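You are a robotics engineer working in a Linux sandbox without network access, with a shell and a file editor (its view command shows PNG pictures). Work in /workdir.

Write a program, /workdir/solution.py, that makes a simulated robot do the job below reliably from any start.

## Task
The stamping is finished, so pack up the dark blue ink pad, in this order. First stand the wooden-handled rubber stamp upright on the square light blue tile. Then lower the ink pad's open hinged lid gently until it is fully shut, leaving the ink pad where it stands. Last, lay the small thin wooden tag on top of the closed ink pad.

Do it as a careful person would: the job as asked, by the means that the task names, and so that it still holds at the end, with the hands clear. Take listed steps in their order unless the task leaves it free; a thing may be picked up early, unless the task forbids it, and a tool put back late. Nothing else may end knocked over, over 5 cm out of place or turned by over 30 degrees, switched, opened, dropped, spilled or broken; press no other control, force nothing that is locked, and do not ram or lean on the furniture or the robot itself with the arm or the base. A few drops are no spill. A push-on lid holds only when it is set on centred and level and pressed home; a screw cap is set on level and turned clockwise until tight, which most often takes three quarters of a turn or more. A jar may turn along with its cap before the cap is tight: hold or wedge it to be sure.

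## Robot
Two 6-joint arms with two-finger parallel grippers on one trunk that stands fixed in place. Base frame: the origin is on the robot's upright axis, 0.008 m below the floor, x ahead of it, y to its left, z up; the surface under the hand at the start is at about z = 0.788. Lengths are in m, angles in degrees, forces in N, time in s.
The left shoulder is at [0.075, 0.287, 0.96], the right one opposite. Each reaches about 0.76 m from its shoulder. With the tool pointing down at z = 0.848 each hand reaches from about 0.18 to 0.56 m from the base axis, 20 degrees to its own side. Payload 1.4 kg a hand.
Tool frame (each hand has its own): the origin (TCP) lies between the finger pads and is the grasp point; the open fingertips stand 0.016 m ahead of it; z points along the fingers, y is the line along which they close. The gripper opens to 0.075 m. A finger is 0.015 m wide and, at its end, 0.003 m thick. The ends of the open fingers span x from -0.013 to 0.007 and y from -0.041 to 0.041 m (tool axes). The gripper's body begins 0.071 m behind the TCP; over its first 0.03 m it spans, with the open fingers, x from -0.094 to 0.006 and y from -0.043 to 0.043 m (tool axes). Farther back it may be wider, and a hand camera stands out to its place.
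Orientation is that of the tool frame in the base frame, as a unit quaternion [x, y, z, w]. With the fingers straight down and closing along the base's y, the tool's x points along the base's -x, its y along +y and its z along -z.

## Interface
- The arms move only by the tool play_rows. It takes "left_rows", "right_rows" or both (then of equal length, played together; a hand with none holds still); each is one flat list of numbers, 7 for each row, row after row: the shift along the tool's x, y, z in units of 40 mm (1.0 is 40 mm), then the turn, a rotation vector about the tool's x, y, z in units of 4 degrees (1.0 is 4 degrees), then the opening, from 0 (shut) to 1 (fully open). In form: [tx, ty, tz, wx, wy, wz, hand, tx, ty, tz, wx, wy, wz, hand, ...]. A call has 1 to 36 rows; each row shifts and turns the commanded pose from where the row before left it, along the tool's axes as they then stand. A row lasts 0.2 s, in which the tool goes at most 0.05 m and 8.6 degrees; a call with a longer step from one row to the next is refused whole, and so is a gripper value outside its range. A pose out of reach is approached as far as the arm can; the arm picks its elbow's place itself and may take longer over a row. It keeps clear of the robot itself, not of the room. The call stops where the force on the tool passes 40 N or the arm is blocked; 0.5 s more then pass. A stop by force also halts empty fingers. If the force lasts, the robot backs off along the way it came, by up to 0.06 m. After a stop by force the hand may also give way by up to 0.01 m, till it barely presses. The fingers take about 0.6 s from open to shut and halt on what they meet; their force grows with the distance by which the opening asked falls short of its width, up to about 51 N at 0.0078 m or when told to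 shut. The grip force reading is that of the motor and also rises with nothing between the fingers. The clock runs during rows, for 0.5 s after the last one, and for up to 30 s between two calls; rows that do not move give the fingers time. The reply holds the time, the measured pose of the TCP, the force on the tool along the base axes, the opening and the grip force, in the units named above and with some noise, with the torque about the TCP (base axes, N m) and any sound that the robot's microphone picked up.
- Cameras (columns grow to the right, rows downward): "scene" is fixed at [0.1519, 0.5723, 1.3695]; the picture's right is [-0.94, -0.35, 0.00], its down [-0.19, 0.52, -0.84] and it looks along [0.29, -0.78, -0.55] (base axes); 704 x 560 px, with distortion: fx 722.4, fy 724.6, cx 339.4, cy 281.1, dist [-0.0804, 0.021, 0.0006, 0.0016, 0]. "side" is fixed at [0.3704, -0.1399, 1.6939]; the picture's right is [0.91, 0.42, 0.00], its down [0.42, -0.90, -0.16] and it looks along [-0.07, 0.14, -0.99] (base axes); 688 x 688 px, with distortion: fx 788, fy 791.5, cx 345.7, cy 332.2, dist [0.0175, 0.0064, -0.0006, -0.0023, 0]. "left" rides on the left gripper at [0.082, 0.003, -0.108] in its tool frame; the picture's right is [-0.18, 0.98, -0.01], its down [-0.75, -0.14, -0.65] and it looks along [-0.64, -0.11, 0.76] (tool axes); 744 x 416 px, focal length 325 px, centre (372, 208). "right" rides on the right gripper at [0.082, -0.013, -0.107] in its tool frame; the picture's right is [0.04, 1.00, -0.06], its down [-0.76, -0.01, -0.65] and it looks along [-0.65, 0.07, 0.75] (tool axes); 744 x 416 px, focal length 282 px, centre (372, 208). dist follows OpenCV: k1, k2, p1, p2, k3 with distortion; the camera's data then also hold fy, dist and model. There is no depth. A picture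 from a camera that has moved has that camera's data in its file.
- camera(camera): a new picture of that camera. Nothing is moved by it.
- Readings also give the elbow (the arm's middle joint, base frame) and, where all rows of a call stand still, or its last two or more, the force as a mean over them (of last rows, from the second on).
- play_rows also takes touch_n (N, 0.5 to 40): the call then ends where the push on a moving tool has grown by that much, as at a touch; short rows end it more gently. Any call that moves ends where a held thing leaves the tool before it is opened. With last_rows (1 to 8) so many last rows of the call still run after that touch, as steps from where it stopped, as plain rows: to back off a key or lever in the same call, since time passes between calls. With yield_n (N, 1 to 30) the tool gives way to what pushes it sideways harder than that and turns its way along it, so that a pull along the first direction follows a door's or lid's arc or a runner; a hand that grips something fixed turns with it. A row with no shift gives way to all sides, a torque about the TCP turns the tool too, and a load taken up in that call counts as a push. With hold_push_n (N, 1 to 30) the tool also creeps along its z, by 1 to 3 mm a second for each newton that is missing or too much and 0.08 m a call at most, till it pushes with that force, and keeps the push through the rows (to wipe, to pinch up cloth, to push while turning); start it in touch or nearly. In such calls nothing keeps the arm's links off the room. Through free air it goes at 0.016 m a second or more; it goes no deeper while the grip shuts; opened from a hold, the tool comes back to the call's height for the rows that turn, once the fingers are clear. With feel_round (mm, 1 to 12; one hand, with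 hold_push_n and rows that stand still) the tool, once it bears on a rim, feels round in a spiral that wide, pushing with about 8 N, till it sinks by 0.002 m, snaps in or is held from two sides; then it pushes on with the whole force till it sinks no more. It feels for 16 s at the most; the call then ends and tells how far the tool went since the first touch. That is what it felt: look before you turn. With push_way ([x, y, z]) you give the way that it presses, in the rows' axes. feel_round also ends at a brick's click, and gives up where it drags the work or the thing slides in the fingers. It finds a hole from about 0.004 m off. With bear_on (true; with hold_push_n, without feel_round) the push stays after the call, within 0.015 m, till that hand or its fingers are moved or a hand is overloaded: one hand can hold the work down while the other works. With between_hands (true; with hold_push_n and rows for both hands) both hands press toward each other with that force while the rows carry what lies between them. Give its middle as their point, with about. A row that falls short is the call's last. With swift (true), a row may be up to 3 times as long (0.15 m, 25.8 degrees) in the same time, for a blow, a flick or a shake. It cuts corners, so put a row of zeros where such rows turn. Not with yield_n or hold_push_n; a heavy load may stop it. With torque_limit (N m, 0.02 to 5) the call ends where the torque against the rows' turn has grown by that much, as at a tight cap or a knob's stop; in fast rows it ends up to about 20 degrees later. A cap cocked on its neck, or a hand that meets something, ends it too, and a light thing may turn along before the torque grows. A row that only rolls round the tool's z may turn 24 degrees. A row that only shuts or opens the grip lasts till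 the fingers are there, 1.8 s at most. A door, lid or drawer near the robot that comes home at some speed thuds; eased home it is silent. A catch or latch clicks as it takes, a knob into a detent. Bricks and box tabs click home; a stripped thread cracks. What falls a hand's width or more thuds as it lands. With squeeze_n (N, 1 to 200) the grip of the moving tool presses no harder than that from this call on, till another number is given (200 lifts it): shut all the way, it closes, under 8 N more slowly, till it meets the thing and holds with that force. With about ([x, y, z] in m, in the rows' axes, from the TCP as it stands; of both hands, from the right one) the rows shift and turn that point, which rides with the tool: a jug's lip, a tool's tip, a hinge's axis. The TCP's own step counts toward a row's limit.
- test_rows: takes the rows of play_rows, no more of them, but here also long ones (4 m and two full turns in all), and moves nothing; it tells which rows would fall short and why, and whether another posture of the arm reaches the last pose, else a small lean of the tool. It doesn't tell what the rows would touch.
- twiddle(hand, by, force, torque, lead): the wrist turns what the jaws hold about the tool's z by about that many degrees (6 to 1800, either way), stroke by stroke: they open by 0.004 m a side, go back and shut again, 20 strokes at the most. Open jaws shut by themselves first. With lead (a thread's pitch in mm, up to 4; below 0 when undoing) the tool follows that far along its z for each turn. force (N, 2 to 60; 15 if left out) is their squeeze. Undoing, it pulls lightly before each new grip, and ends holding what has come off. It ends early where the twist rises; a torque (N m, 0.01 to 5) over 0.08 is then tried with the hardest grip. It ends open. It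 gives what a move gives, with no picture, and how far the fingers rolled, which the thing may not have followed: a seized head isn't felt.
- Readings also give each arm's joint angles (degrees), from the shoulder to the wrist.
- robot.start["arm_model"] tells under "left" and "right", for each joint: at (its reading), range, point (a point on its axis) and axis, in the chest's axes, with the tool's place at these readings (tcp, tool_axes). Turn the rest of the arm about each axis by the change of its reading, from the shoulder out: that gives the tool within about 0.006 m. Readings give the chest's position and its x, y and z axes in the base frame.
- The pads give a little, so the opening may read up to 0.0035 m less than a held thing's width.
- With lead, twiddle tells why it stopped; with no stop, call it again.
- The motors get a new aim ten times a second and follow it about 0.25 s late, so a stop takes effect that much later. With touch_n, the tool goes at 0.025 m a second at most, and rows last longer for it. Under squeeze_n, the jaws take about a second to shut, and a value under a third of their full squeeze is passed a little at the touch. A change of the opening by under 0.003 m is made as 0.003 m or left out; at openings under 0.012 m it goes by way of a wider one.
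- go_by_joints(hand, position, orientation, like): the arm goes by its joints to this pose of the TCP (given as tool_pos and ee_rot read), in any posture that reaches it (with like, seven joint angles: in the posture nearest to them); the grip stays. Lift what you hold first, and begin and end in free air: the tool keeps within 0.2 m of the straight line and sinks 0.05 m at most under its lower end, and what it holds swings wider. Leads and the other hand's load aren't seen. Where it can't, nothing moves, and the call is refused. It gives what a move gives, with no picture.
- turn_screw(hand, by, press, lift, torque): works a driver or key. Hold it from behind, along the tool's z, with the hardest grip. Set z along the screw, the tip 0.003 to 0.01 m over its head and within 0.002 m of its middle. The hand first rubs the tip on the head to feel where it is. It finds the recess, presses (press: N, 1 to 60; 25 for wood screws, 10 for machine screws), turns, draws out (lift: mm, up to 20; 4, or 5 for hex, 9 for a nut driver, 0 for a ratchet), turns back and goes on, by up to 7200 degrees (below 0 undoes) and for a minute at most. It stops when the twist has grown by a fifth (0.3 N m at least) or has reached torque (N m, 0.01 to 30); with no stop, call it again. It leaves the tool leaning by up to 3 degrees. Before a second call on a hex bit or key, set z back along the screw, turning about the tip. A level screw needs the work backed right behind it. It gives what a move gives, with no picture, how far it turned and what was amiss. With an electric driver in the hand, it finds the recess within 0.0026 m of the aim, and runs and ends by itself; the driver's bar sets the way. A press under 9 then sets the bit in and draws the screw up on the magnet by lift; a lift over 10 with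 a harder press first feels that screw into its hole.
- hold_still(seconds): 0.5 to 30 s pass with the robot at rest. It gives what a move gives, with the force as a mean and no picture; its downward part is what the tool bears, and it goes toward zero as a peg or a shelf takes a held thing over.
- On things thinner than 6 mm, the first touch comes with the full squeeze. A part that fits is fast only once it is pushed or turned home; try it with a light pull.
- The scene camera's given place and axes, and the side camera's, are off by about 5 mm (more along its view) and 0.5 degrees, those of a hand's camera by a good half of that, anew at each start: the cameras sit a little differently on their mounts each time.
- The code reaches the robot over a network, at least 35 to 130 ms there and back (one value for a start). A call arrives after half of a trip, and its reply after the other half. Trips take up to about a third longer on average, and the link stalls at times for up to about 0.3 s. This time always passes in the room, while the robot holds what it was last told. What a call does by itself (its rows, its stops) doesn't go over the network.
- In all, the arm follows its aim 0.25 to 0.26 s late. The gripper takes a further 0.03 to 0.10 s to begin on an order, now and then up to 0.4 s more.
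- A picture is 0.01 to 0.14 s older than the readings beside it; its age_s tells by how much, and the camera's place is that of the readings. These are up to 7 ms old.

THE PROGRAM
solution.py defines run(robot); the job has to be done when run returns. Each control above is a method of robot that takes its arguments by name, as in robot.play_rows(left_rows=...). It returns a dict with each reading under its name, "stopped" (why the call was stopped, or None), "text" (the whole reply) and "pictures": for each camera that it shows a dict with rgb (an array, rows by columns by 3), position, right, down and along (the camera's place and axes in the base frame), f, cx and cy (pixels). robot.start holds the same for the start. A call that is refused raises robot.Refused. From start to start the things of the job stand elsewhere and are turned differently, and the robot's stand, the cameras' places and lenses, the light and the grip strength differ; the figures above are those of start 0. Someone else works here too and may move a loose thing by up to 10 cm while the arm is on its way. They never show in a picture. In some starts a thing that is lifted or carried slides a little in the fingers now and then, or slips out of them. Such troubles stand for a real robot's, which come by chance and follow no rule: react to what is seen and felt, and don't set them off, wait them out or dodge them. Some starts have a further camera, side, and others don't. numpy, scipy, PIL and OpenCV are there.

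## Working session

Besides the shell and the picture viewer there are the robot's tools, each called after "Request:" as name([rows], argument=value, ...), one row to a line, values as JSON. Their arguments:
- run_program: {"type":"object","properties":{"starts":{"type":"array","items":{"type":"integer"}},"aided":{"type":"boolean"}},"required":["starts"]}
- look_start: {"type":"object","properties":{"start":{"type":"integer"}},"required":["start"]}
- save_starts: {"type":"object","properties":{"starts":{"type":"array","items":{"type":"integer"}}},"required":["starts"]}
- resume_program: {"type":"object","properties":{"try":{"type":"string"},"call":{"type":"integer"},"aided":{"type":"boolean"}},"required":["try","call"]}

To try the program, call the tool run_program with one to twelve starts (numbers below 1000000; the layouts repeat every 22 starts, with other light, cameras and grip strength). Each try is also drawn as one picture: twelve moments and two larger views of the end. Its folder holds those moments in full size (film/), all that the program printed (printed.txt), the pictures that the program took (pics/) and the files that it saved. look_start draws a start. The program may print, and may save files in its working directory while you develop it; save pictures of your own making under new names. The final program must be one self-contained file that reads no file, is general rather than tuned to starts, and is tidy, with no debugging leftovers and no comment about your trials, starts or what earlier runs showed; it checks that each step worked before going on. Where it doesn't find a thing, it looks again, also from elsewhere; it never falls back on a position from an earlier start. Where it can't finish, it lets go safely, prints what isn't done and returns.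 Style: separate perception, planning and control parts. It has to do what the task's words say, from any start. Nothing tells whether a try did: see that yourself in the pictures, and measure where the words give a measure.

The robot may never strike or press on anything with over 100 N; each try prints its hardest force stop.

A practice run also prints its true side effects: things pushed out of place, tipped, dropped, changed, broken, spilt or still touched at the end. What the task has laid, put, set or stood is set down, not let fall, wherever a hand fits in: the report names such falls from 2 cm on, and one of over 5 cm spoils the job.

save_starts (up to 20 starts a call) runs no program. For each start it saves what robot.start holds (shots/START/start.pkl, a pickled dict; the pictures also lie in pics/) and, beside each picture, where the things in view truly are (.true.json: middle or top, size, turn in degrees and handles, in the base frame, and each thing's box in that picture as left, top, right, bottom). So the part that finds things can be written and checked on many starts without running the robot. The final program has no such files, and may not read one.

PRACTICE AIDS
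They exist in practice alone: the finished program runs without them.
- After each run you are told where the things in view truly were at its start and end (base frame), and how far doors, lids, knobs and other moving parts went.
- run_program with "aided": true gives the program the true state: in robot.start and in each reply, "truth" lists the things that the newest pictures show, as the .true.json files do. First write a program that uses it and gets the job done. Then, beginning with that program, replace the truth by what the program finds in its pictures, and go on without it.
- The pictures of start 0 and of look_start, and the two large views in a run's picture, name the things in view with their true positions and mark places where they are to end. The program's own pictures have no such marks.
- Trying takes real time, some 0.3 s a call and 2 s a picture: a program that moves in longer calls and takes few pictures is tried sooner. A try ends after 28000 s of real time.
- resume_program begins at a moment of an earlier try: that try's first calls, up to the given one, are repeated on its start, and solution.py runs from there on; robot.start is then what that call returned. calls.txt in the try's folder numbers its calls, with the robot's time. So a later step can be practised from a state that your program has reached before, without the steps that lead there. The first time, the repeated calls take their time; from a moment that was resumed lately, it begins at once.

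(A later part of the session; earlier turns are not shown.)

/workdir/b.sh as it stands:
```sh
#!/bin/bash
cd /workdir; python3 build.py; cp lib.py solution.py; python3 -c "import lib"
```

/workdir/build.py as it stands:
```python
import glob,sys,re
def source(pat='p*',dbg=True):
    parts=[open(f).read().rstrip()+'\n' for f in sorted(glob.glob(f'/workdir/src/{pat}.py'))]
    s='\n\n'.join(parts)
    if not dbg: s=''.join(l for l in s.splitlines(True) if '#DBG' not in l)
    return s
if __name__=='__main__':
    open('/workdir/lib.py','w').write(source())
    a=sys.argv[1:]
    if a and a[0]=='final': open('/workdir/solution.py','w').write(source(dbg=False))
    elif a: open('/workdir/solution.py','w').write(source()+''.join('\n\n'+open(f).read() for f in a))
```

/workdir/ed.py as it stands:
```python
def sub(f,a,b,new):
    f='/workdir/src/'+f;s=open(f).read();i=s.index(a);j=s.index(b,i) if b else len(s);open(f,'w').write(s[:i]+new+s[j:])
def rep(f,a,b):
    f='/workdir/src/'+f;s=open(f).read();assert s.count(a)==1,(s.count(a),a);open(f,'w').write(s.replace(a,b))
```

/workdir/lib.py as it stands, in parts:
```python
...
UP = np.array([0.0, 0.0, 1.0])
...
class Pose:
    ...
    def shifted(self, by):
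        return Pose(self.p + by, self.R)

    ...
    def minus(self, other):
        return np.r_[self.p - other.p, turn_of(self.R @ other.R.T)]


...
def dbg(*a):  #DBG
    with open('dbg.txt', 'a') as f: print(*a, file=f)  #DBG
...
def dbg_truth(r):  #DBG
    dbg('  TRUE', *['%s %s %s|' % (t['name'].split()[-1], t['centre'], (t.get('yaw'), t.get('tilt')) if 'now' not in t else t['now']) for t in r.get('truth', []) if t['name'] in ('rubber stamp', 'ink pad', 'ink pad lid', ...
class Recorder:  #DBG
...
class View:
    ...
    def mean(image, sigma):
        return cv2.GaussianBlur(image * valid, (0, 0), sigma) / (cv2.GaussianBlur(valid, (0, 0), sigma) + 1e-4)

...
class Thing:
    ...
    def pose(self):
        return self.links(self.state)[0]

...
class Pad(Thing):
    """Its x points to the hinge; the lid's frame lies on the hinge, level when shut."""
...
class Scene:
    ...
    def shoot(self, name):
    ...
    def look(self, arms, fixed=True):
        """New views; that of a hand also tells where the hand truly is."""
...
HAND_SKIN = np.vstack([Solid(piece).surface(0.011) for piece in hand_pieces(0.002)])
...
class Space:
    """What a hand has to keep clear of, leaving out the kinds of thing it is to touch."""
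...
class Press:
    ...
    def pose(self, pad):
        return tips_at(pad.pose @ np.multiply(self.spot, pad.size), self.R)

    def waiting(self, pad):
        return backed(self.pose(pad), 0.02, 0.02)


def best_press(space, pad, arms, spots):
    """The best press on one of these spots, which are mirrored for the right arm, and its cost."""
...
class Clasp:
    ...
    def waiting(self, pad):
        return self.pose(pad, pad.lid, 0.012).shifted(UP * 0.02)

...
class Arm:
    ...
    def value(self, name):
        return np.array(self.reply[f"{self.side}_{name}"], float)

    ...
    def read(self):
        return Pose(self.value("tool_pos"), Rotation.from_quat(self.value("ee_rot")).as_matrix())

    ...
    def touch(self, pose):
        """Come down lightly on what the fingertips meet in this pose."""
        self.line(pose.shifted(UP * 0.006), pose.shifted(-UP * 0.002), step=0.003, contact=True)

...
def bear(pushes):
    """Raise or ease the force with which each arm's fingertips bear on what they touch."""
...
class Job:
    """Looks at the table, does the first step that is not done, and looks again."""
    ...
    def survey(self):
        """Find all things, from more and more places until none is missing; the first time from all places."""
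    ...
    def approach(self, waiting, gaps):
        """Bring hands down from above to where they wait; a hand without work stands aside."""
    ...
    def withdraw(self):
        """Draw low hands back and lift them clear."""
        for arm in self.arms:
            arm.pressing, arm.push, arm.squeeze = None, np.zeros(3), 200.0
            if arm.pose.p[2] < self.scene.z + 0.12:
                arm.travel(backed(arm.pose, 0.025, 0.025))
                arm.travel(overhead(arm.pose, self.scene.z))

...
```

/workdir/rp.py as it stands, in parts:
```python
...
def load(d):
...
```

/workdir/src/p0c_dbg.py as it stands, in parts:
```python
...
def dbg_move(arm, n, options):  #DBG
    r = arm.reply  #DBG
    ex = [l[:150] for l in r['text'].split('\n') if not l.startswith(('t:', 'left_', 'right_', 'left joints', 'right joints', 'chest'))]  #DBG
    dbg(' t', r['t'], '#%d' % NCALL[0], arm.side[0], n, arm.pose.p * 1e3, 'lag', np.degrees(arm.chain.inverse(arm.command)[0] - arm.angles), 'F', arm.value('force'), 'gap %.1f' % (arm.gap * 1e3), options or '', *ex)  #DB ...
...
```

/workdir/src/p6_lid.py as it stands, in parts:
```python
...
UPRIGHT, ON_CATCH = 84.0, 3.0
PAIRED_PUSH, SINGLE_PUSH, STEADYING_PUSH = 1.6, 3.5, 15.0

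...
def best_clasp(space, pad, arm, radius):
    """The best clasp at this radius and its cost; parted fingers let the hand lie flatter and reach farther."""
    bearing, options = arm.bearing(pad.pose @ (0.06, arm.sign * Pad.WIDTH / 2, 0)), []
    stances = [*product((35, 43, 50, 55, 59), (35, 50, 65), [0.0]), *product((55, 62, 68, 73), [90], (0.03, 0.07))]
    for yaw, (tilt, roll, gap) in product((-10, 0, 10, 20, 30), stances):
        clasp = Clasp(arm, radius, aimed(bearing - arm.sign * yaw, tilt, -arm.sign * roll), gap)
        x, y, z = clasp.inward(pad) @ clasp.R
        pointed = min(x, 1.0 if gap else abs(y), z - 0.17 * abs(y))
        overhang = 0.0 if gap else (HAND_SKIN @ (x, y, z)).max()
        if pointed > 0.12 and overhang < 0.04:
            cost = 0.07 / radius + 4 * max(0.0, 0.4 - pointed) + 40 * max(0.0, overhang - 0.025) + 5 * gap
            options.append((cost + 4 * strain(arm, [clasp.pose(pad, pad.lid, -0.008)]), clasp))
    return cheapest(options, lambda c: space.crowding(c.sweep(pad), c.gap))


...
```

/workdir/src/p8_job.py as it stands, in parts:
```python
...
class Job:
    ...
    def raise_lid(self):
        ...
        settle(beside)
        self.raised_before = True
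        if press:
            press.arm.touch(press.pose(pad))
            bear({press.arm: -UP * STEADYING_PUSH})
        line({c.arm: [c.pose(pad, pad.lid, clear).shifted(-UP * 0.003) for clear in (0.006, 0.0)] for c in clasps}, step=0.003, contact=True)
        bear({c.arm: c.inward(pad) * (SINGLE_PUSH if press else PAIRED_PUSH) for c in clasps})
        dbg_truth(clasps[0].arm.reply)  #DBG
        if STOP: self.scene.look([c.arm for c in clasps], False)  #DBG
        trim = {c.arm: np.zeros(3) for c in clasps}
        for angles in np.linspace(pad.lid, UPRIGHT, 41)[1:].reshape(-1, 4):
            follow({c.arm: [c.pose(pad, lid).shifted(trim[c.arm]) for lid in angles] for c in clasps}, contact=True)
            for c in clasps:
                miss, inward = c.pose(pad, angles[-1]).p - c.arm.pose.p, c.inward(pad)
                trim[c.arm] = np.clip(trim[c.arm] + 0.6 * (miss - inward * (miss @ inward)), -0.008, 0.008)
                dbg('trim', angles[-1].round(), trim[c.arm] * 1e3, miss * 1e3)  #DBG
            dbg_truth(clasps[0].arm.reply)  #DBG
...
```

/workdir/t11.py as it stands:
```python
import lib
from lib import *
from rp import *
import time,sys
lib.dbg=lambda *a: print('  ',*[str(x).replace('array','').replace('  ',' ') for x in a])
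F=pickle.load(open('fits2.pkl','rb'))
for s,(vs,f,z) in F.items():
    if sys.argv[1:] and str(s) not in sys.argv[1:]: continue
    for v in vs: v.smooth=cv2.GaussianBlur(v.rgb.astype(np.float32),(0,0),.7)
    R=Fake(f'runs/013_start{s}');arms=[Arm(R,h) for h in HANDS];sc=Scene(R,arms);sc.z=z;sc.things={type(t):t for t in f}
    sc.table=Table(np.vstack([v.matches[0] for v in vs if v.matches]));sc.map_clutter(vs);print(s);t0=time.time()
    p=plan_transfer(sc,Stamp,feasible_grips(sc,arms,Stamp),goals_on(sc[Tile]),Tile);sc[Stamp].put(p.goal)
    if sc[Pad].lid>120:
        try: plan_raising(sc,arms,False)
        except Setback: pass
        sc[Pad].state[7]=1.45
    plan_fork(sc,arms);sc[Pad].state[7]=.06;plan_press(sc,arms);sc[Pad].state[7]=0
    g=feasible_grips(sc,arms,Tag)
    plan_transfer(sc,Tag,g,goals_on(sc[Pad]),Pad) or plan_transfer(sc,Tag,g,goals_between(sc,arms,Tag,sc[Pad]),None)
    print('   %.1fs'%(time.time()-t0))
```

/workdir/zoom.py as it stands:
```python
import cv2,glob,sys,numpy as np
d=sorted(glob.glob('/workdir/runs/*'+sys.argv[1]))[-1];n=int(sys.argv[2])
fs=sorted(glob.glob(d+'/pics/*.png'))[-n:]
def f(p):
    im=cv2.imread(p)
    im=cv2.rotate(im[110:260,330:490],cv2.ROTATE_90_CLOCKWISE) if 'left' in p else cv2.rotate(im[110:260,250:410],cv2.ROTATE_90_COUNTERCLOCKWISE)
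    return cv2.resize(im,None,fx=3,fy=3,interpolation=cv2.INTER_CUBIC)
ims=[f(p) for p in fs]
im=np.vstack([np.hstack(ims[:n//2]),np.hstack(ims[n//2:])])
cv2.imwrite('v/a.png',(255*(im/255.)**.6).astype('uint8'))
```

```bash
cd /workdir && for r in 020_start21 021_start7; do grep -E "^ t .* #(34|35|36|37|38|39|40) " runs/$r/dbg.txt | cut -c1-110; done; cat > t12.py <<'E'
import re,glob,numpy as np
np.set_printoptions(precision=2,suppress=True,linewidth=200)
num=lambda s:np.array([float(x) for x in s.split()])
rows=[]
for d in sorted(glob.glob('runs/01[4-9]*')+glob.glob('runs/02*')):
    try: L=open(d+'/dbg.txt').read().split('\n')
    except: continue
    lag={h:np.array([(-0.27,-1.1,-0.45,-0.3,-0.3,-0.35),(0.27,0.8,0.45,0.3,0.3,0.35)]) for h in 'lr'};q=[]
    for l in L:
        if l.startswith(' t '):
            b=re.findall(r'\[(.*?)\]',l);n=l.split()[2]
            if q and q[-1][0]!=n:q=[]
            q.append((n,l.split()[3],int(l.split()[4]),num(b[0]),num(b[1])))
        elif l.startswith('   miss') and q:
            n,h,k,p,lg=q.pop(0);b=re.findall(r'\[(.*?)\]',l);m,sg=num(b[1]),num(b[2])
            free=np.abs(lg+m-lag[h].mean(0)).max()<0.2
            if free:
                rows.append((d[-8:],h,k,np.hypot(p[0]-75,abs(p[1]-287*(1 if h=='l' else -1))),p[2],sg,np.where(sg>0,lag[h][1],lag[h][0])-m))
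                if k>5: lag[h]+=0.35*np.clip(-m,-.29,.29)*(np.outer((-1,1),sg)>0)
for j in (0,1,2,3):
  for s in (-1,1):
    out=[]
    for a,b in ((0,350),(350,450),(450,550),(550,640),(640,690),(690,800)):
        v=[r[6][j] for r in rows if r[5][j]==s and a<r[3]<=b and r[2]>5]
        out.append('%5.2f±%.2f(%3d)'%(np.median(v),np.std(v),len(v)) if v else ' '*15)
    print(j,s,*out)
E
python3 t12.py
```

```text
 t 119.4 #34 r 4 [ 544.2 -157.5  838.6] lag [ 0.1 -0.5 -0.1  1.  -0.5  0.1] F [ 3.4  0.9 -2.5] gap 29.6 
 t 120.7 #35 r 4 [ 537.7 -156.2  845.2] lag [ 0.1 -0.3 -0.2  0.9 -0.4  0.1] F [ 6.2  0.2 -2.9] gap 29.6 
 t 122.1 #36 r 4 [ 532.2 -155.7  851.4] lag [ 0.2 -0.3 -0.   0.7 -0.2  0.1] F [ 3.7 -0.2 -2.2] gap 29.6 
 t 123.5 #37 r 4 [ 522.7 -153.9  854.4] lag [ 0.1 -0.3 -0.1  0.   0.  -0.1] F [ 4.2 -0.5 -2.9] gap 29.6 
 t 124.8 #38 r 4 [ 515.  -152.8  857.3] lag [ 0.1 -0.4  0.1 -0.2  0.2 -0. ] F [ 3.6  0.  -3.5] gap 29.6 
 t 126.2 #39 r 4 [ 506.7 -151.9  860.4] lag [ 0.1 -0.2  0.2 -0.5  0.4 -0. ] F [ 4.  -0.6 -2. ] gap 29.6 
 t 127.5 #40 r 4 [ 497.1 -151.6  857.3] lag [ 0.2 -0.5  0.1 -0.1  0.4  0.1] F [ 3.  0. -2.] gap 29.6 
 t 110.4 #34 l 4 [747.2 100.5 836.9] lag [ 0.1 -1.8  1.1 -0.9 -0.4  0.3] F [ 8.2 -0.8 -2.4] gap 30.2 
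 t 111.8 #35 l 4 [744.1 100.6 841. ] lag [ 0.3 -1.9  1.  -0.6 -0.1  0.3] F [ 8.  -1.3 -2.2] gap 30.2 
 t 113.1 #36 l 4 [739.6 100.4 844.2] lag [ 0.3 -1.8  1.  -0.7  0.   0.4] F [ 8.  -0.8 -2.4] gap 30.2 
 t 114.5 #37 l 4 [734.8  99.2 848.6] lag [ 0.3 -1.7  1.  -0.7  0.1  0.4] F [ 7.6 -1.7 -2.7] gap 30.2 
 t 115.9 #38 l 4 [729.8  97.9 849.2] lag [ 0.2 -1.9  1.4 -1.   0.2  0.5] F [ 9.1 -1.8 -2.5] gap 30.2 
 t 117.2 #39 l 4 [724.4  99.1 850.3] lag [ 0.4 -1.9  1.2 -0.9  0.3  0.6] F [ 7.5 -2.7 -2.2] gap 30.2 
 t 118.6 #40 l 4 [717.9  98.5 851. ] lag [ 0.3 -1.7  0.9 -0.8  0.4  0.7] F [ 6.9 -1.2 -2.5] gap 30.2 
0 -1 -0.37±0.18( 84) -0.34±0.16( 36) -0.41±0.17( 47) -0.32±0.13( 18) -0.31±0.10( 27) -0.27±0.00(  1)
0 1  0.30±0.14( 59)  0.24±0.11( 16)  0.27±0.11( 56)  0.41±0.10( 16)  0.34±0.08( 25)  0.37±0.07( 13)
1 -1 -0.70±0.30( 81) -1.16±0.32( 15) -1.13±0.26( 21) -1.38±0.20(  8) -1.27±0.35( 19) -1.10±0.00(  1)
1 1  0.62±0.35( 62)  0.90±0.45( 37)  0.87±0.29( 82)  0.82±0.20( 26)  1.04±0.64( 33)  0.56±0.32( 13)
2 -1 -0.45±0.31( 77) -0.28±0.54( 35) -0.41±0.57( 39)  0.01±0.38( 15) -0.39±0.88( 27)  0.00±0.29( 12)
2 1  0.27±0.40( 66)  0.38±0.27( 17)  0.33±0.30( 64)  0.18±0.37( 19)  0.55±0.97( 25)  0.75±0.20(  2)
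3 -1 -0.20±0.27( 68) -0.50±0.27( 13) -0.43±0.37( 86) -0.19±0.28( 30) -0.45±0.69( 38) -0.57±0.33( 13)
3 1  0.20±0.26( 75)  0.30±1.05( 39)  0.26±0.31( 17)  0.15±0.08(  4)  0.33±0.33( 14)  0.54±0.00(  1)
```

```bash
cd /workdir && python3 - <<'E'
from ed import *
sub('p6_lid.py','        pointed = min(','            options.append((cost + 4','''        pointed = min(x, 1.0 if gap else abs(y), z - 0.17 * abs(y) - 0.1)
        overhang = 0.0 if gap else (HAND_SKIN @ (x, y, z)).max()
        if pointed > 0.2 and overhang < 0.04:
            cost = 0.07 / radius + 10 * max(0.0, 0.4 - pointed) + 40 * max(0.0, overhang - 0.025) + 5 * gap
''')
rep('p6_lid.py','PAIRED_PUSH, SINGLE_PUSH, STEADYING_PUSH = 1.6, 3.5, 15.0','PAIRED_PUSH, SINGLE_PUSH, STEADYING_PUSH = 1.6, 4.5, 20.0')
rep('p8_job.py',"if STOP: self.scene.look([c.arm for c in clasps], False)  #DBG","if STOP: self.scene.shoot(clasps[0].arm.side)  #DBG")
E
./b.sh;python3 t11.py 7 13| grep  "clasps"
```

```text
   clasps [['1.7', '1.9', '2.4', '3.4'], ['1.5', '1.9', '2.4', '3.4']] ['3.3', '3.7', '4.8', '6.8', '4.9', '4.6'] [('left', 0.052, 0.03, ([ 45.7, -68. , -57.4]), ([-83. , -55.8, -0. ]), 72), ('right', 0.052, 0.03, ([ 62.4, 53.1, -57.4]), ([-64.8, 76.2, -0. ]), 74)]
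   clasps [['15.5', '9.7', '6.9', '6.0'], ['inf', 'inf', '14.6', '11.7']] ['inf', 'inf', '21.6', '17.7', '11.9', '15.1'] [('left', 0.022, 0.03, ([ 79.2, -39.1, -46.9]), ([-44.3, -89.7, -0. ]), 21)]
```

Request:
resume_program(try="015_start7", call=40, aided=true)

```text
start 7: the program ran to its end; ended at 130 s after 52 calls; force stops 0; side effects: none; picture: runs/026_start7/film.png
truly, at the start (base frame, m): rubber stamp middle [0.719, 0.041, 0.835], turned -90.0 degrees; drip tile middle [0.594, -0.044, 0.79], turned 172.0 degrees; ink pad lid middle [0.766, 0.041, 0.79], turned to 180.0 degrees (shut 0.0, open 180.0); wooden tag middle [0.522, 0.252, 0.789], turned -17.0 degrees; ink pad middle [0.693, 0.041, 0.794], turned -90.0 degrees
truly, at the end (base frame, m): rubber stamp middle [0.592, -0.046, 0.828], turned -83.0 degrees; drip tile middle [0.594, -0.044, 0.79], turned 172.0 degrees; ink pad lid middle [0.766, 0.04, 0.79], turned to 180.0 degrees (shut 0.0, open 180.0); wooden tag middle [0.522, 0.252, 0.789], turned -17.0 degrees; ink pad middle [0.693, 0.041, 0.794], turned -90.0 degrees; short jute-wrapped can middle [0.806, 0.142, 0.82], turned -93.0 degrees; tall jute-wrapped can middle [0.88, 0.143, 0.845], turned -44.0 degrees; button middle [0.742, -0.124, 0.789], turned -43.0 degrees; button middle [0.779, -0.113, 0.789], turned -97.0 degrees; button middle [0.814, -0.161, 0.789], turned 7.0 degrees; button middle [0.713, -0.223, 0.789], turned 81.0 degrees; red paint pot middle [0.857, 0.365, 0.81], turned -45.0 degrees; button middle [0.785, -0.262, 0.789], turned 24.0 degrees; glue brush middle [1.072, 0.156, 0.791], turned -139.0 degrees; wide blue brush middle [0.743, 0.466, 0.793], turned -76.0 degrees;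 thin red brush middle [0.783, 0.487, 0.79], turned -77.0 degrees
truly, parts that move: ink pad lid turns from 0 (shut) to 180 (open) degrees: 180 at the start, 138 to 180 on the way, 180 at the end
```

```bash
cd /workdir && python3 s2.py start7 1 shut_lid; python3 zoom.py start7 6
```

```text
026_start7 
==== shut_lid press 3.66 (right [70.1 38.3 -60.2] [-48.  87.7 0. ] (-0.015 -0.025 0.0137)) press 1.40 (left [74.  -30.1 -60.2] [37.7 92.6 0. ] (0.005 0.025 0.0137)) clasps [[16.3 9.9 7.0 6.1] [inf inf inf 13.9]] [inf inf inf 20.0 11.7 17.3] [(left 0.022 0.03 [79.2 -39.1 -46.9] [-44.3 -89.7 -0. ] 19)] look[-4.8 4.1 -1.] look[-4.6 -5.5 -6.3] refit ink pad ([0.1 0.2 0.  0.  0.  -0.1] s0.98 c0.87 lid 180.0) {stamp [.592 -0.046 .828] (-83.0 0) tile [.594 -0.044 .79] (172.0 0) lid 180.0 tag [.522 .252 .789] (-17.0 0) pad [.693 .041 .794] (-90.0 0)} trim 170.0 [0.5 0. 1.5] [0.9 3.7 2.5] trim 161.0 [1.9 0. 4.9] [2.2 3.7 5.7] {lid 178.4} trim 151.0 [4.3 0. 8. ] [4.1 3.5 10. ] {lid 180.0} trim 142.0 [3.6 0. 8. ] [-1.3 3.9 1.3] {lid 150.4} trim 132.0 [3.2 0. 8. ] [-0.7 4.7 1.3] {lid 138.0} trim 122.0 [8. 0.1 3.9] [9.7 35.9 -6.8] {lid 180.0} trim 113.0 [8. 0.1 -2.1] [3.7 34.9 -10. ] trim 103.0 [8. 0.1 -0.5] [6.3 35.9 2.7] trim 94.0 [8. 0.1 0.1] [6.6 35.1 1. ] trim 84.0 [8. 0.1 -0.1] [5.6 34.6 -0.5]
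```

View /workdir/v/a.png

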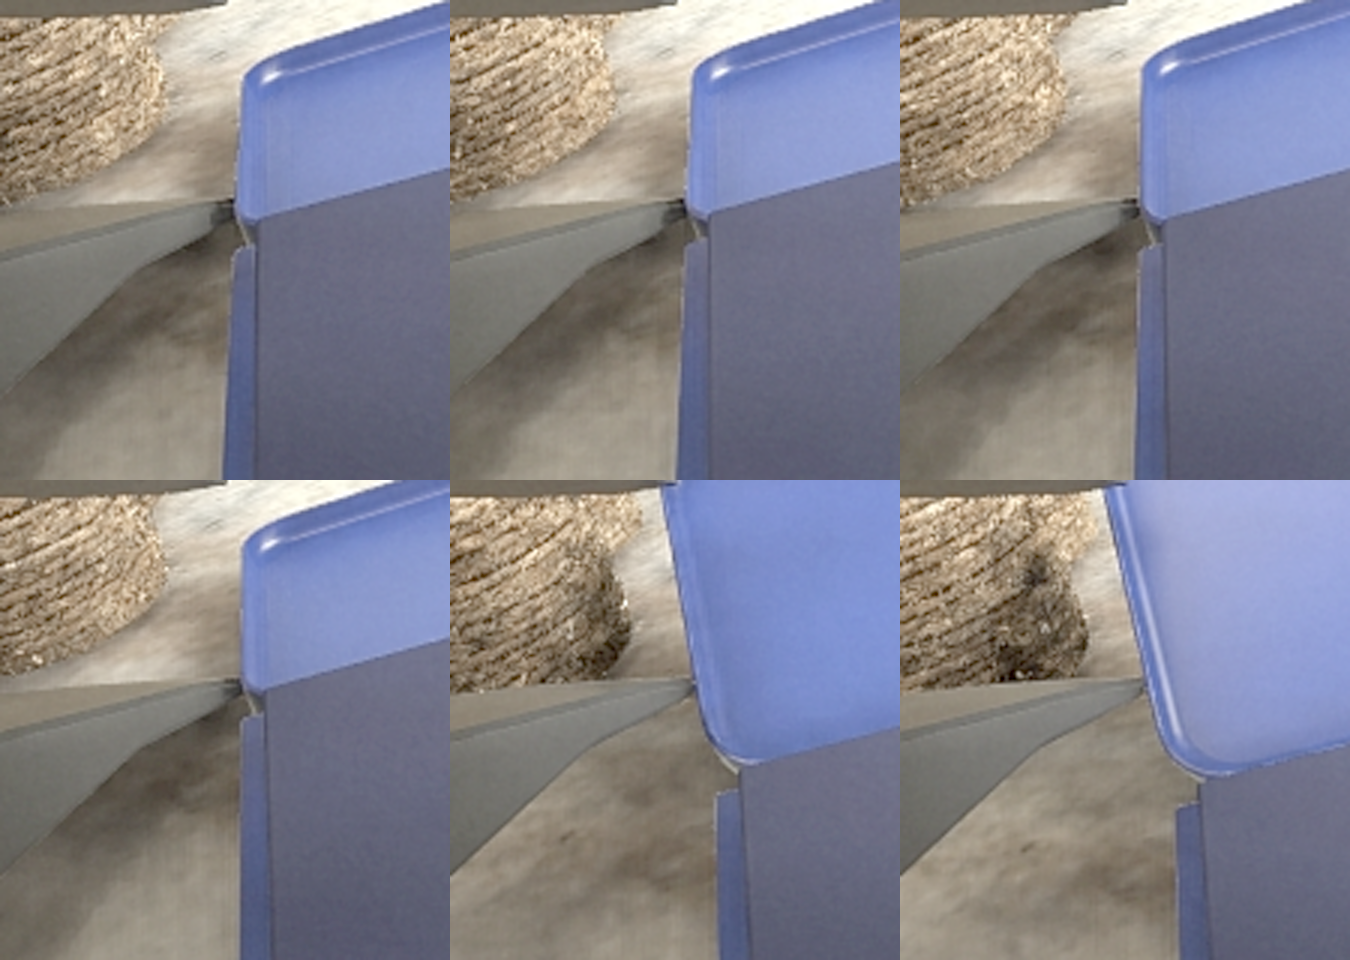

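```bash
cd /workdir && grep -E "^ t .* #(2[4-9]|3.|40|41) l" runs/026_start7/dbg.txt | cut -c1-110; python3 - <<'E'
import pickle
f=open('runs/026_start7/log.pkl','rb')
for i in range(42):
    n,r=pickle.load(f)
    if i>=27 and n=='play_rows': print(i,r['left_tool_pos'],r['left_joint angles'],r['left_ft_torque'])
E
```

```text
 t 96.2 #24 l 6 [745.  115.8 819.3] lag [ 0.1 -0.5  0.7 -0.5 -0.1  0.1] F [ 1.  -0.4 -1.9] gap 30.2 
 t 97.5 #25 l 4 [743.8 113.7 817.7] lag [-0.1 -0.5  0.4 -0.4 -0.2  0.1] F [-1.8 -0.3  0.8] gap 30.2 
 t 105.2 #28 l 6 [744.9 108.1 812.6] lag [0.4 0.1 0.4 0.1 0.5 0.4] F [-11.    1.9   2.2] gap 30.2 
 t 106.5 #29 l 4 [744.2 103.2 814.2] lag [ 2.3  0.   0.5 -0.4 -3.4  0.5] F [3.8 5.2 1.2] gap 30.2 
 t 108.0 #31 l 4 [743.1 104.2 816.3] lag [ 1.9 -1.6  0.2 -0.2 -3.6  0.2] F [13.8  1.6 -4.9] gap 30.2 
 t 109.4 #33 l 4 [741.7 104.2 816.9] lag [ 1.9 -1.8  0.5 -0.1 -3.5  0.2] F [ 9.1  1.6 -3.2] gap 30.2 
 t 111.0 #35 l 4 [739.  104.4 816.3] lag [ 2.  -2.   0.  -0.4 -3.4  0.4] F [-2.4  3.4 -0.6] gap 30.2 
 t 112.5 #37 l 4 [743.1 104.  828.5] lag [ 2.  -1.9  0.5 -0.9 -3.5  0.7] F [16.4  0.2 -4.1] gap 30.2 
 t 114.0 #39 l 4 [740.5 103.2 831.8] lag [ 2.  -2.1  0.9 -1.4 -3.4  0.8] F [ 9.6  2.  -3. ] gap 30.2 
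 t 115.4 #41 l 4 [727.7  71.9 842.8] lag [-0.2 -1.9  1.1 -0.9 -0.9  0.6] F [ 8.1 -2.3 -3. ] gap 30.2 
27 [0.7447, 0.1063, 0.8276] [8.9, 75.3, 0.0, 50.6, -9.6, 75.0, 82.4] [-0.01, 0.02, 0.02]
28 [0.7457, 0.0992, 0.8228] [9.5, 76.7, 0.0, 49.2, -9.9, 75.3, 83.0] [0.01, -0.09, -0.08]
29 [0.745, 0.0952, 0.8241] [9.9, 76.7, 0.0, 49.0, -9.9, 75.3, 83.1] [0.03, 0.07, -0.06]
31 [0.7438, 0.0954, 0.8261] [9.8, 76.1, 0.0, 49.4, -9.3, 75.1, 82.8] [0.09, 0.08, 0.15]
33 [0.7426, 0.0954, 0.8269] [9.8, 75.7, 0.0, 49.7, -8.7, 75.0, 82.8] [0.1, 0.01, 0.1]
35 [0.74, 0.0953, 0.8263] [9.8, 75.2, 0.0, 50.0, -7.4, 74.9, 82.6] [0.06, -0.1, 0.15]
37 [0.7439, 0.0948, 0.8386] [9.8, 74.7, 0.0, 48.8, -6.7, 75.0, 82.3] [0.17, 0.07, 0.12]
39 [0.7413, 0.0946, 0.8419] [9.9, 73.5, 0.0, 50.4, -7.0, 75.0, 82.3] [0.12, 0.07, 0.01]
41 [0.7276, 0.0634, 0.8525] [12.1, 72.0, 0.0, 52.1, -8.2, 72.5, 82.5] [0.09, 0.01, 0.08]
```

```bash
cd /workdir && python3 - <<'E'
from ed import *
rep('p6_lid.py','*product((55, 62, 68, 73), [90], (0.03, 0.07))','*product((55, 62, 68, 73), (90, 100), [0.07])')
rep('p6_lid.py',' + 5 * gap','')
E
./b.sh;python3 t11.py 4 7 10 13 18 21| grep  "clasps"
```

```text
   clasps [['9.7', '8.1', '8.5', '7.8'], ['1.4', '1.7', '2.2', '3.2']] ['11.1', '9.8', '10.7', '11.1', '10.9', '4.5'] [('right', 0.052, 0.07, ([ 50.4, 64.5, -57.4]), ([-78.8, 61.6, -0. ]), 80)]
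   clasps [['1.6', '1.7', '2.2', '3.2'], ['1.4', '1.7', '2.2', '3.2']] ['3.0', '3.4', '4.5', '6.5', '4.8', '4.6'] [('left', 0.052, 0.07, ([ 45.7, -68. , -57.4]), ([-83. , -55.8, -0. ]), 71), ('right', 0.052, 0.07, ([ 62.4, 53.1, -57.4]), ([-64.8, 76.2, -0. ]), 73)]
   clasps [['7.7', '5.4', '4.2', '3.7'], ['1.4', '1.7', '2.2', '3.2']] ['9.1', '7.1', '6.4', '6.9', '6.7', '4.6'] [('right', 0.052, 0.07, ([ 48.2, 66.3, -57.4]), ([-80.9, 58.8, -0. ]), 34)]
   clasps [['17.2', '14.4', '13.3', '12.6'], ['1.4', '1.7', '2.2', '3.2']] ['18.6', '16.1', '15.5', '15.8', '15.6', '4.5'] [('right', 0.052, 0.07, ([ 55.4, 60.3, -57.4]), ([-73.6, 67.7, -0. ]), 79)]
   clasps [['5.9', '5.6', '5.3', '5.2'], ['1.4', '1.7', '2.2', '3.2']] ['7.3', '7.3', '7.6', '8.5', '8.3', '4.5'] [('right', 0.052, 0.07, ([ 46.9, 67.2, -57.4]), ([-82. , 57.2, -0. ]), 80)]
   clasps [['inf', '11.6', '7.7', '7.2'], ['inf', 'inf', 'inf', '11.4']] ['inf', 'inf', 'inf', '18.6', '13.1', '14.8'] [('left', 0.022, 0.07, ([ 83.1, -41. , -37.5]), ([-44.3, -89.7, -0. ]), 26)]
```

Request:
resume_program(try="015_start7", call=40, aided=true)

```text
start 7: the program ran to its end; ended at 563 s after 247 calls; force stops 0; side effects: stamp tipped; picture: runs/027_start7/film.png
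truly, at the start (base frame, m): rubber stamp middle [0.719, 0.041, 0.835], turned -90.0 degrees; drip tile middle [0.594, -0.044, 0.79], turned 172.0 degrees; ink pad lid middle [0.766, 0.041, 0.79], turned to 180.0 degrees (shut 0.0, open 180.0); wooden tag middle [0.522, 0.252, 0.789], turned -17.0 degrees; ink pad middle [0.693, 0.041, 0.794], turned -90.0 degrees
truly, at the end (base frame, m): rubber stamp middle [0.538, -0.06, 0.803], turned -81.0 degrees; drip tile middle [0.592, -0.046, 0.79], turned 172.0 degrees; ink pad lid middle [0.767, 0.042, 0.79], turned to 180.0 degrees (shut 0.0, open 180.0); wooden tag middle [0.522, 0.252, 0.789], turned -17.0 degrees; ink pad middle [0.694, 0.041, 0.794], turned -89.0 degrees
truly, parts that move: ink pad lid turns from 0 (shut) to 180 (open) degrees: 180 at the start, 180 to 180 on the way, 180 at the end
Setback: a move was cut short: stopped in row 8 (right hand): the arm was blocked (hand on something outside); the commanded pose is now the measured one
Setback: a move was cut short: out of reach
Setback: a move was cut short: stopped in row 8 (right hand): the arm was blocked (hand on something outside); the commanded pose is now the measured one
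Setback: a move was cut short: stopped in row 8 (right hand): the arm was blocked (hand on something outside); the commanded pose is now the measured one
Setback: a move was cut short: out of reach
Setback: a move was cut short: stopped in row 8 (right hand): the arm was blocked (hand on something outside); the commanded pose is now the measured one
Setback: a move was cut short: out of reach
Setback: the stamp is not to be seen
Setback: the stamp is no longer where it was
Setback: the stamp is not to be seen
Setback: the stamp is no longer where it was
Setback: the stamp is not to be seen
Setback: the stamp is no longer where it was
Setback: the stamp is not to be seen
Setback: the stamp is not to be seen
Setback: the stamp is no longer where it was
Not done: stand the stamp on the tile.
Not done: shut the ink pad.
Not done: lay the tag on the ink pad.
```

```bash
cd /workdir && python3 s2.py start7 1 shut_lid; python3 zoom.py start7 6
```

```text
027_start7 
==== shut_lid press 3.34 (right [70.2 38.2 -60.2] [-47.8 87.8 0. ] (-0.015 -0.025 0.0137)) press 1.40 (left [73.9 -30.2 -60.2] [37.9 92.6 0. ] (0.005 0.025 0.0137)) clasps [[inf 12.9 8.1 7.3] [inf inf inf 10.9]] [inf inf inf 18.2 12.6 14.3] [(left 0.022 0.07 [83.1 -41.2 -37.5] [-44.4 -89.6 -0. ] 24)] look[-3.9 4.7 -0.7] look[5.4 -15.7 -7.8] refit ink pad ([0.1 0.3 0.  0.  0.  -0.1] s0.98 c0.88 lid 180.1) <#28  0.0 stops so far: 1 stopped in row 8 (right hand): the arm was blocked (hand on something outside); the commanded pose is now the measured one> SETBACK a move was cut short: stopped in row 8 (right hand): the arm was blocked (hand on something outside); the commanded pose is now the measured one 
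==== shut_lid press 3.64 (right [70.2 38.2 -60.2] [-47.8 87.9 0. ] (-0.015 -0.025 0.0137)) press 1.40 (left [73.9 -30.3 -60.2] [37.9 92.5 0. ] (0.005 0.025 0.0137)) clasps [[inf 14.6 8.8 7.4] [inf inf inf 15.5]] [13.0 18.9] [(left 0.022 0.07 [83.  -41.2 -37.5] [-44.5 -89.6 -0. ] 20)] <#37  70.1 left hand out of reach approached as far as the arm can: row 6 (row 6: the arm would meet the other arm; short by 0.031 m and 5.0 degrees) stops so far: 1> <#37  0.0 left hand out of reach approached as far as the arm can: row 6 (row 6: the arm would meet the other arm; short by 0.031 m and 5.0 degrees) stops so far: 1> SETBACK a move was cut short: out of reach 
==== shut_lid press 3.60 (right [70.2 38.2 -60.2] [-47.8 87.9 0. ] (-0.015 -0.025 0.0137)) press 1.40 (left [73.9 -30.3 -60.2] [37.9 92.5 0. ] (0.005 0.025 0.0137)) clasps [[inf 14.7 8.9 7.4] [inf inf inf 15.2]] [13.0 18.6] [(left 0.022 0.07 [83.  -41.2 -37.5] [-44.5 -89.6 -0. ] 20)] <#42  70.1 stops so far: 1> <#42  0.0 stops so far: 1> look[-4.8 -1.9 -3.4] <#45  70.1 stops so far: 1> <#45  0.0 stops so far: 1> <#48  70.1 stops so far: 1> <#48  0.0 stops so far: 1> refit ink pad ([0.2 0.4 0.  0.  0.  -0.1] s0.97 c0.87 lid 180.1) <#52  70.1 stops so far: 1> <#53  70.1 stops so far: 1> <#54  70.1 stops so far: 1> <#55  0.0 stops so far: 1> <#56  0.0 stops so far: 2 stopped in row 8 (right hand): the arm was blocked (hand on something outside); the commanded pose is now the measured one> SETBACK a move was cut short: stopped in row 8 (right hand): the arm was blocked (hand on something outside); the commanded pose is now the measured one 
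==== shut_lid press 4.06 (right [70.2 38.2 -60.2] [-47.8 87.8 0. ] (-0.015 -0.025 0.0137)) clasps [[inf inf 9.3 7.5] [inf inf inf inf]] [13.6] [(left 0.022 0.07 [83.1 -41.2 -37.5] [-44.5 -89.6 -0. ] 19)] <#65  70.1 stops so far: 2> <#65  0.0 stops so far: 2> <#68  70.1 stops so far: 2> <#68  0.0 stops so far: 2> <#71  70.1 stops so far: 2> <#71  0.0 stops so far: 2> refit ink pad ([0.2 0.3 0.  0.  0.  -0. ] s0.97 c0.86 lid 180.1) <#75  70.1 stops so far: 2> <#76  70.1 stops so far: 2> <#77  70.1 stops so far: 2> <#78  0.0 stops so far: 2> <#79  0.0 stops so far: 3 stopped in row 8 (right hand): the arm was blocked (hand on something outside); the commanded pose is now the measured one> SETBACK a move was cut short: stopped in row 8 (right hand): the arm was blocked (hand on something outside); the commanded pose is now the measured one 
==== shut_lid press 4.22 (right [70.2 38.2 -60.2] [-47.8 87.8 0. ] (-0.015 -0.025 0.0137)) clasps [[inf inf 9.4 7.5] [inf inf inf inf]] [13.7] [(left 0.022 0.07 [83.1 -41.2 -37.5] [-44.5 -89.6 -0. ] 19)] <#88  70.1 right hand out of reach approached as far as the arm can: row 1 (row 1: joint 4 at its end (1 is at the shoulder); short by 0.01 m and 0.0 degrees) stops so far: 3> <#88  0.0 right hand out of reach approached as far as the arm can: row 1 (row 1: joint 4 at its end (1 is at the shoulder); short by 0.01 m and 0.0 degrees) stops so far: 3> SETBACK a move was cut short: out of reach 
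==== shut_lid press 4.30 (right [70.2 38.2 -60.2] [-47.8 87.9 0. ] (-0.015 -0.025 0.0137)) clasps [[inf inf 9.5 7.5] [inf inf inf inf]] [13.8] [(left 0.022 0.07 [83.1 -41.2 -37.5] [-44.5 -89.6 -0. ] 19)] <#93  70.1 stops so far: 3> <#93  0.0 stops so far: 3> look[-4.4 -1.1 5.4] <#96  70.1 stops so far: 3> <#96  0.0 stops so far: 3> <#99  70.1 stops so far: 3> <#99  0.0 stops so far: 3> refit ink pad ([0.2 0.4 0.  0.  0.  -0.1] s0.98 c0.86 lid 180.1) <#103  70.1 stops so far: 3> <#104  70.1 stops so far: 3> <#105  0.0 stops so far: 3> <#106  0.0 stops so far: 4 stopped in row 8 (right hand): the arm was blocked (hand on something outside); the commanded pose is now the measured one> SETBACK a move was cut short: stopped in row 8 (right hand): the arm was blocked (hand on something outside); the commanded pose is now the measured one
```

View /workdir/runs/027_start7/film.png

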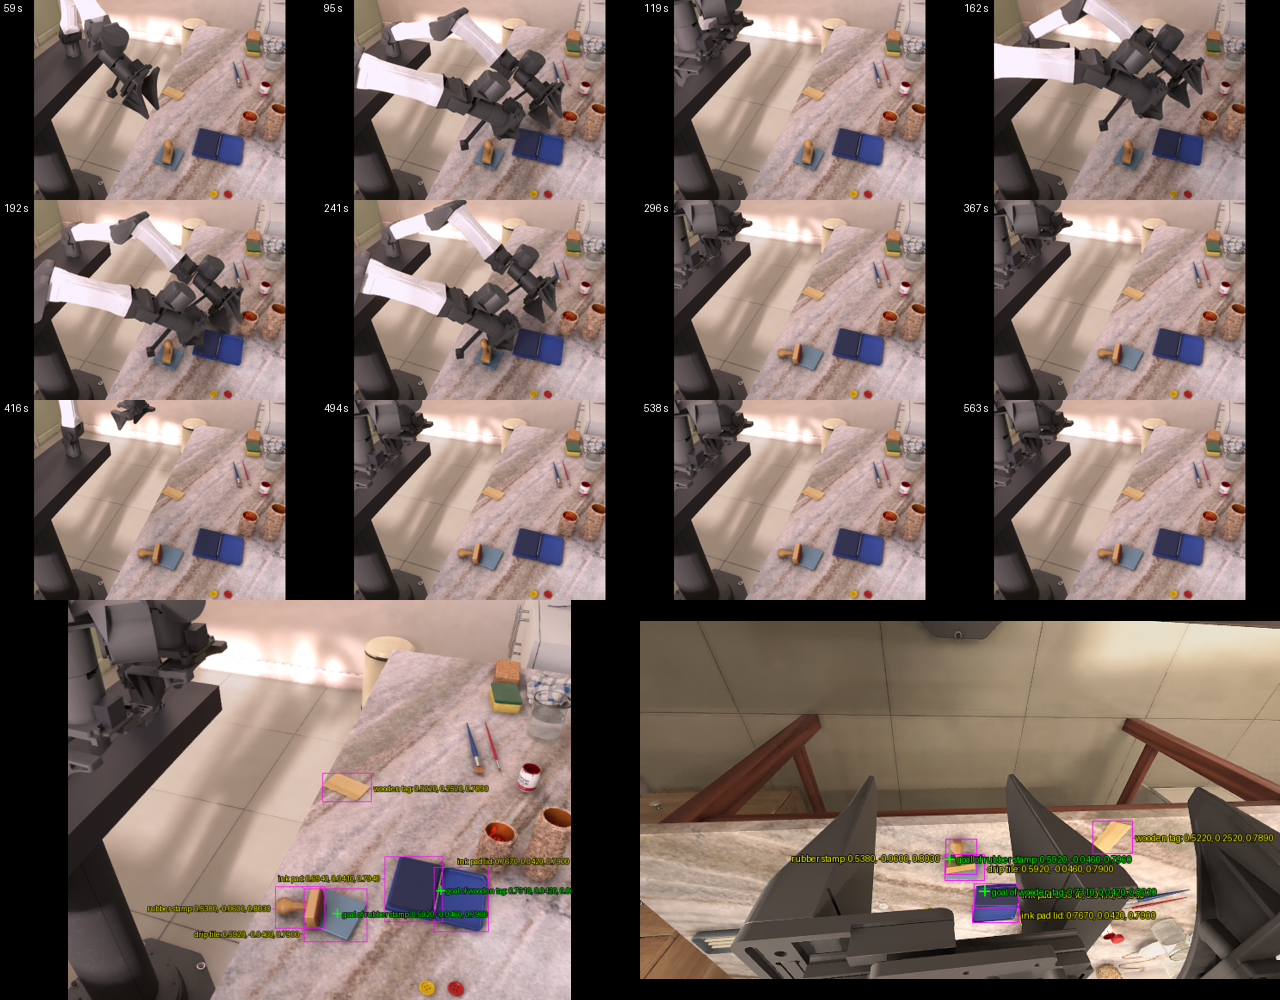

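```bash
cd /workdir && sed -i "s/'right joints', 'chest'))/'right joints', 'chest', 'stops so'))/" src/p0c_dbg.py; python3 s2.py start7 2 | sed 's/stops so far: .//' | grep -E "#(27|28|29|30|31|32|33) " | cut -c1-200; grep -rhoE "(stopped in row|[a-z]+ hand out of reach).*" runs/0*/dbg.txt runs/0*/printed.txt | sed -E 's/[0-9.]+/N/g' | sort | uniq -c | cut -c1-220; grep -E "stamp" runs/027_start7/dbg.txt | sed -E 's/\| .*//; s/ +/ /g' | uniq | tail -32 | cut -c1-170
```

```text
t 105.3 #27 r 16 [667.8 13.5 821.4] F [-0.5 1.1 1.7] gap 0.0 miss [0.5 -0. 2.1 0.1 -0.2 -0. ] 
t 108.0 #28 r 8 [671.7 14.7 825.7] F [-11. -6.4 3.1] gap 0.0  stopped in row 8 (right hand): the arm was blocked (hand on something outside); the commanded pose is now the measured one SETBACK a move 
t 109.6 #29 l 5 [729.7 121. 870.9] F [-3.4 -0.2 -0.4] gap 70.1  miss [0.1 0.4 -3.4 0.4 0.2 -0.2] 
t 111.2 #30 l 5 [730.9 121.1 938.6] F [2.4 -0.4 -0.5] gap 70.1  miss [1.1 0.1 -1.4 0. -0.2 0.1] 
t 112.7 #31 r 5 [650.3 2.6 862.6] F [1.5 0.3 -1.1] gap 0.0  miss [-3.4 -2.4 -2.4 -1. 1.8 -0.3] 
t 114.3 #32 r 5 [649.6 1.6 935.3] F [-2.7 -1.1 -1. ] gap 0.0  miss [-0.6 -1.1 -2.4 -0.8 1.6 0.1] 
t 119.2 #33 l 21 [259.1 100.7 1032.6] F [-2.1 2.3 -2.6] gap 74.9  
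t 119.2 #33 r 21 [269.3 -90.1 1044. ] F [-4.4 -4.1 -6.1] gap 74.9  miss [-0.9 0.7 0.1 0.1 -0.1 -0.2] miss [9.3 9.9 11.6 1.3 -1.1 0.1] look left (97 96 0.07) True [0.1 2.7 -0.9 0.3 -0.7 0.1] look right
      1 left hand out of reach, approached as far as the arm can: row N (row N: the arm would meet the other arm; short by N m and N degrees)
      2 left hand out of reach, approached as far as the arm can: row N (row N: the arm would meet the other arm; short by N m and N degrees) stops so far: N
      2 right hand out of reach, approached as far as the arm can: row N (row N: joint N at its end (N is at the shoulder); short by N m and N degrees stops so far: N
      2 right hand out of reach, approached as far as the arm can: row N (row N: joint N at its end (N is at the shoulder); short by N m and N degrees) stops so far: N
     10 right hand out of reach, approached as far as the arm can: row N (row N: joint N at its end (N is at the shoulder); short by N m and N degrees)', 'chest position: [N, -N, N]', 'chest axes: [[N, N, N], [N, N, N], 
     15 right hand out of reach, approached as far as the arm can: row N (row N: joint N at its end (N is at the shoulder); short by N m and N degrees)', 'chest position: [N, N, N]', 'chest axes: [[N, N, N], [N, N, N], [
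     11 right hand out of reach, approached as far as the arm can: row N (row N: the arm would meet the other arm; short by N m and N degrees)
     12 stopped in row N (right hand): the arm was blocked (hand on something outside); the commanded pose is now the measured one
      1 stopped in row N (right hand): the force on the tool changed by as much as was asked; the commanded pose now lies on the row's line, as far along as the tool got
      1 stopped in row N (right hand): the force on the tool changed by as much as was asked; the commanded pose now lies on the row's line, as far along as the tool got [] t N N
 TRUE stamp [0.538, -0.06, 0.803] (-81.0, 99)
refit stamp None
search stamp None
 TRUE stamp [0.538, -0.06, 0.803] (-81.0, 99)
refit stamp None
search stamp None
==== stand_stamp
SETBACK the stamp is not to be seen
 TRUE stamp [0.538, -0.06, 0.803] (-81.0, 99)
refit stamp None
search stamp None
 TRUE stamp [0.538, -0.06, 0.803] (-81.0, 99)
refit stamp None
search stamp None
 TRUE stamp [0.538, -0.06, 0.803] (-81.0, 99)
refit stamp None
search stamp None
 TRUE stamp [0.538, -0.06, 0.803] (-81.0, 99)
refit stamp None
search stamp None
==== stand_stamp
SETBACK the stamp is not to be seen
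 TRUE stamp [0.538, -0.06, 0.803] (-81.0, 99)
refit stamp None
search stamp (array([568.6, -51.4, 810.7]), array([194.5, 0. , 90. , 0. ]), 's0.71 c0.57 size 0.985')
==== stand_stamp
transfer stamp 2.89 ('right', array([-0. , 0. , 55.4]), 'tilt 45 hd 14->-218', array([588.5, -43.3, 797.9]), -0.04, 'room 96 1')
refit stamp None
SETBACK the stamp is no longer where it was
 TRUE stamp [0.538, -0.06, 0.803] (-81.0, 99)
refit stamp None
search stamp (array([568.5, -51.9, 810.7]), array([193.4, 0. , 90. , 0. ]), 's0.71 c0.59 size 0.987')
```

```bash
cd /workdir && cat > e7.py <<'E'
def run(robot):
    robot = Recorder(robot, DROP)
    job = Job(robot); job.survey(); sc = job.scene; pad = sc[Pad]
    arm = job.arms[0]
    _, press = best_press(Space(sc, Pad), pad, [arm], [(0, 0, Pad.FELT)])
    job.approach({arm: press.waiting(pad)}, [0])
    arm.touch(press.pose(pad))
    try:
        for f in (10, 13, 15, 17, 19, 21, 23, 26, 30, 34):
            bear({arm: -UP * f}); print(f, arm.command.minus(arm.read) * np.repeat((1000, 57.3), 3), arm.value('force'))
    except Setback as e: print(e)
    for k in range(2):
        goal = arm.read.shifted(UP * 0.03 * k)
        try:
            r = robot.go_by_joints(hand=arm.side, position=list(goal.p), orientation=list(Rotation.from_matrix(goal.R).as_quat()))
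            arm.reply, arm.command = r, goal; print([l for l in r['text'].split('\n') if not l.startswith(('left_', 'right_', 'chest'))], goal.minus(arm.read) * np.repeat((1000, 57.3), 3))
        except robot.Refused as e: print('REF', e)
    job.withdraw()
    job.approach({arm: press.waiting(pad)}, [0])
    arm.touch(press.pose(pad))
    for f in (10, 18, 25, 30):
        r = robot.play_rows(left_rows=[0.0] * 7 * 12, hold_push_n=f, push_way=list(-UP @ arm.read.R), bear_on=True)
        arm.reply = r; print(f, r['stopped'], r['t'], arm.value('force'), arm.pose.p * 1e3); dbg_truth(r)
E
python3 build.py e7.py
```

```text
(no output)
```

Request:
resume_program(try="015_start7", call=40, aided=true)

```text
start 7: the program ran to its end; ended at 131 s after 48 calls; force stops 0; side effects: ink pad is still touched; picture: runs/028_start7/film.png
truly, at the start (base frame, m): rubber stamp middle [0.719, 0.041, 0.835], turned -90.0 degrees; drip tile middle [0.594, -0.044, 0.79], turned 172.0 degrees; ink pad lid middle [0.766, 0.041, 0.79], turned to 180.0 degrees (shut 0.0, open 180.0); wooden tag middle [0.522, 0.252, 0.789], turned -17.0 degrees; ink pad middle [0.693, 0.041, 0.794], turned -90.0 degrees
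truly, at the end (base frame, m): rubber stamp middle [0.592, -0.046, 0.828], turned -83.0 degrees; drip tile middle [0.594, -0.044, 0.79], turned 172.0 degrees; ink pad lid middle [0.766, 0.041, 0.79], turned to 180.0 degrees (shut 0.0, open 180.0); wooden tag middle [0.522, 0.252, 0.789], turned -17.0 degrees; ink pad middle [0.693, 0.041, 0.794], turned -90.0 degrees; short jute-wrapped can middle [0.806, 0.142, 0.82], turned -93.0 degrees; button middle [0.742, -0.124, 0.789], turned -43.0 degrees; button middle [0.779, -0.113, 0.789], turned -97.0 degrees; tall jute-wrapped can middle [0.88, 0.143, 0.845], turned -44.0 degrees; button middle [0.814, -0.161, 0.789], turned 7.0 degrees; button middle [0.713, -0.223, 0.789], turned 81.0 degrees; button middle [0.785, -0.262, 0.789], turned 24.0 degrees; red paint pot middle [0.857, 0.365, 0.81], turned -45.0 degrees; glue brush middle [1.072, 0.156, 0.791], turned -139.0 degrees; glue gun trigger middle [0.861, -0.342, 0.822], turned to -0.0 degrees (shut 0.0, open 24.0); hot glue gun middle [0.861, -0.348, 0.839], turned 90.0 degrees
truly, parts that move: ink pad lid turns from 0 (shut) to 180 (open) degrees: 180 at the start, 180 to 180 on the way, 180 at the end; glue gun trigger turns from 0 (shut) to 24 (open) degrees: -0 at the start, -0 to -0 on the way, -0 at the end
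10 [ -65.5   27.4 -102.4    7.6   17.6    0.1] [-6.   2.1 11.2]
13 [ -87.    37.3 -125.7    9.6   22.6    0.1] [-0.1 -0.3 12.9]
15 [-102.3   44.  -139.8   10.9   25.5    0.1] [-3.8  1.  16.5]
17 [-117.3   49.4 -150.6   12.1   28.5   -0. ] [ 2.6 -1.9 17.6]
19 [-132.6   57.  -162.5   13.5   31.5    0.1] [-2.6  1.2 19.9]
a move was cut short: stopped in row 4 (left hand): the arm was blocked (hand on something outside); the commanded pose is now the measured one
['t: 103.6', 'stops so far: 1'] [ 0.  -0.4  1.  -0.3 -0.4 -0. ]
['t: 104.4', 'stops so far: 1'] [ 4.2 -1.8 19.9 -0.7 -1.6 -0. ]
10 None 122.4 [-7.4  2.2  7.9] [699.9  38.  818. ]
18 None 125.3 [-5.1  2.  19.2] [700.2  37.9 815.4]
25 None 128.3 [-12.7   5.1  26.8] [701.1  37.5 813.7]
30 None 131.2 [-12.4   4.4  30.7] [702.9  36.8 812.8]
```

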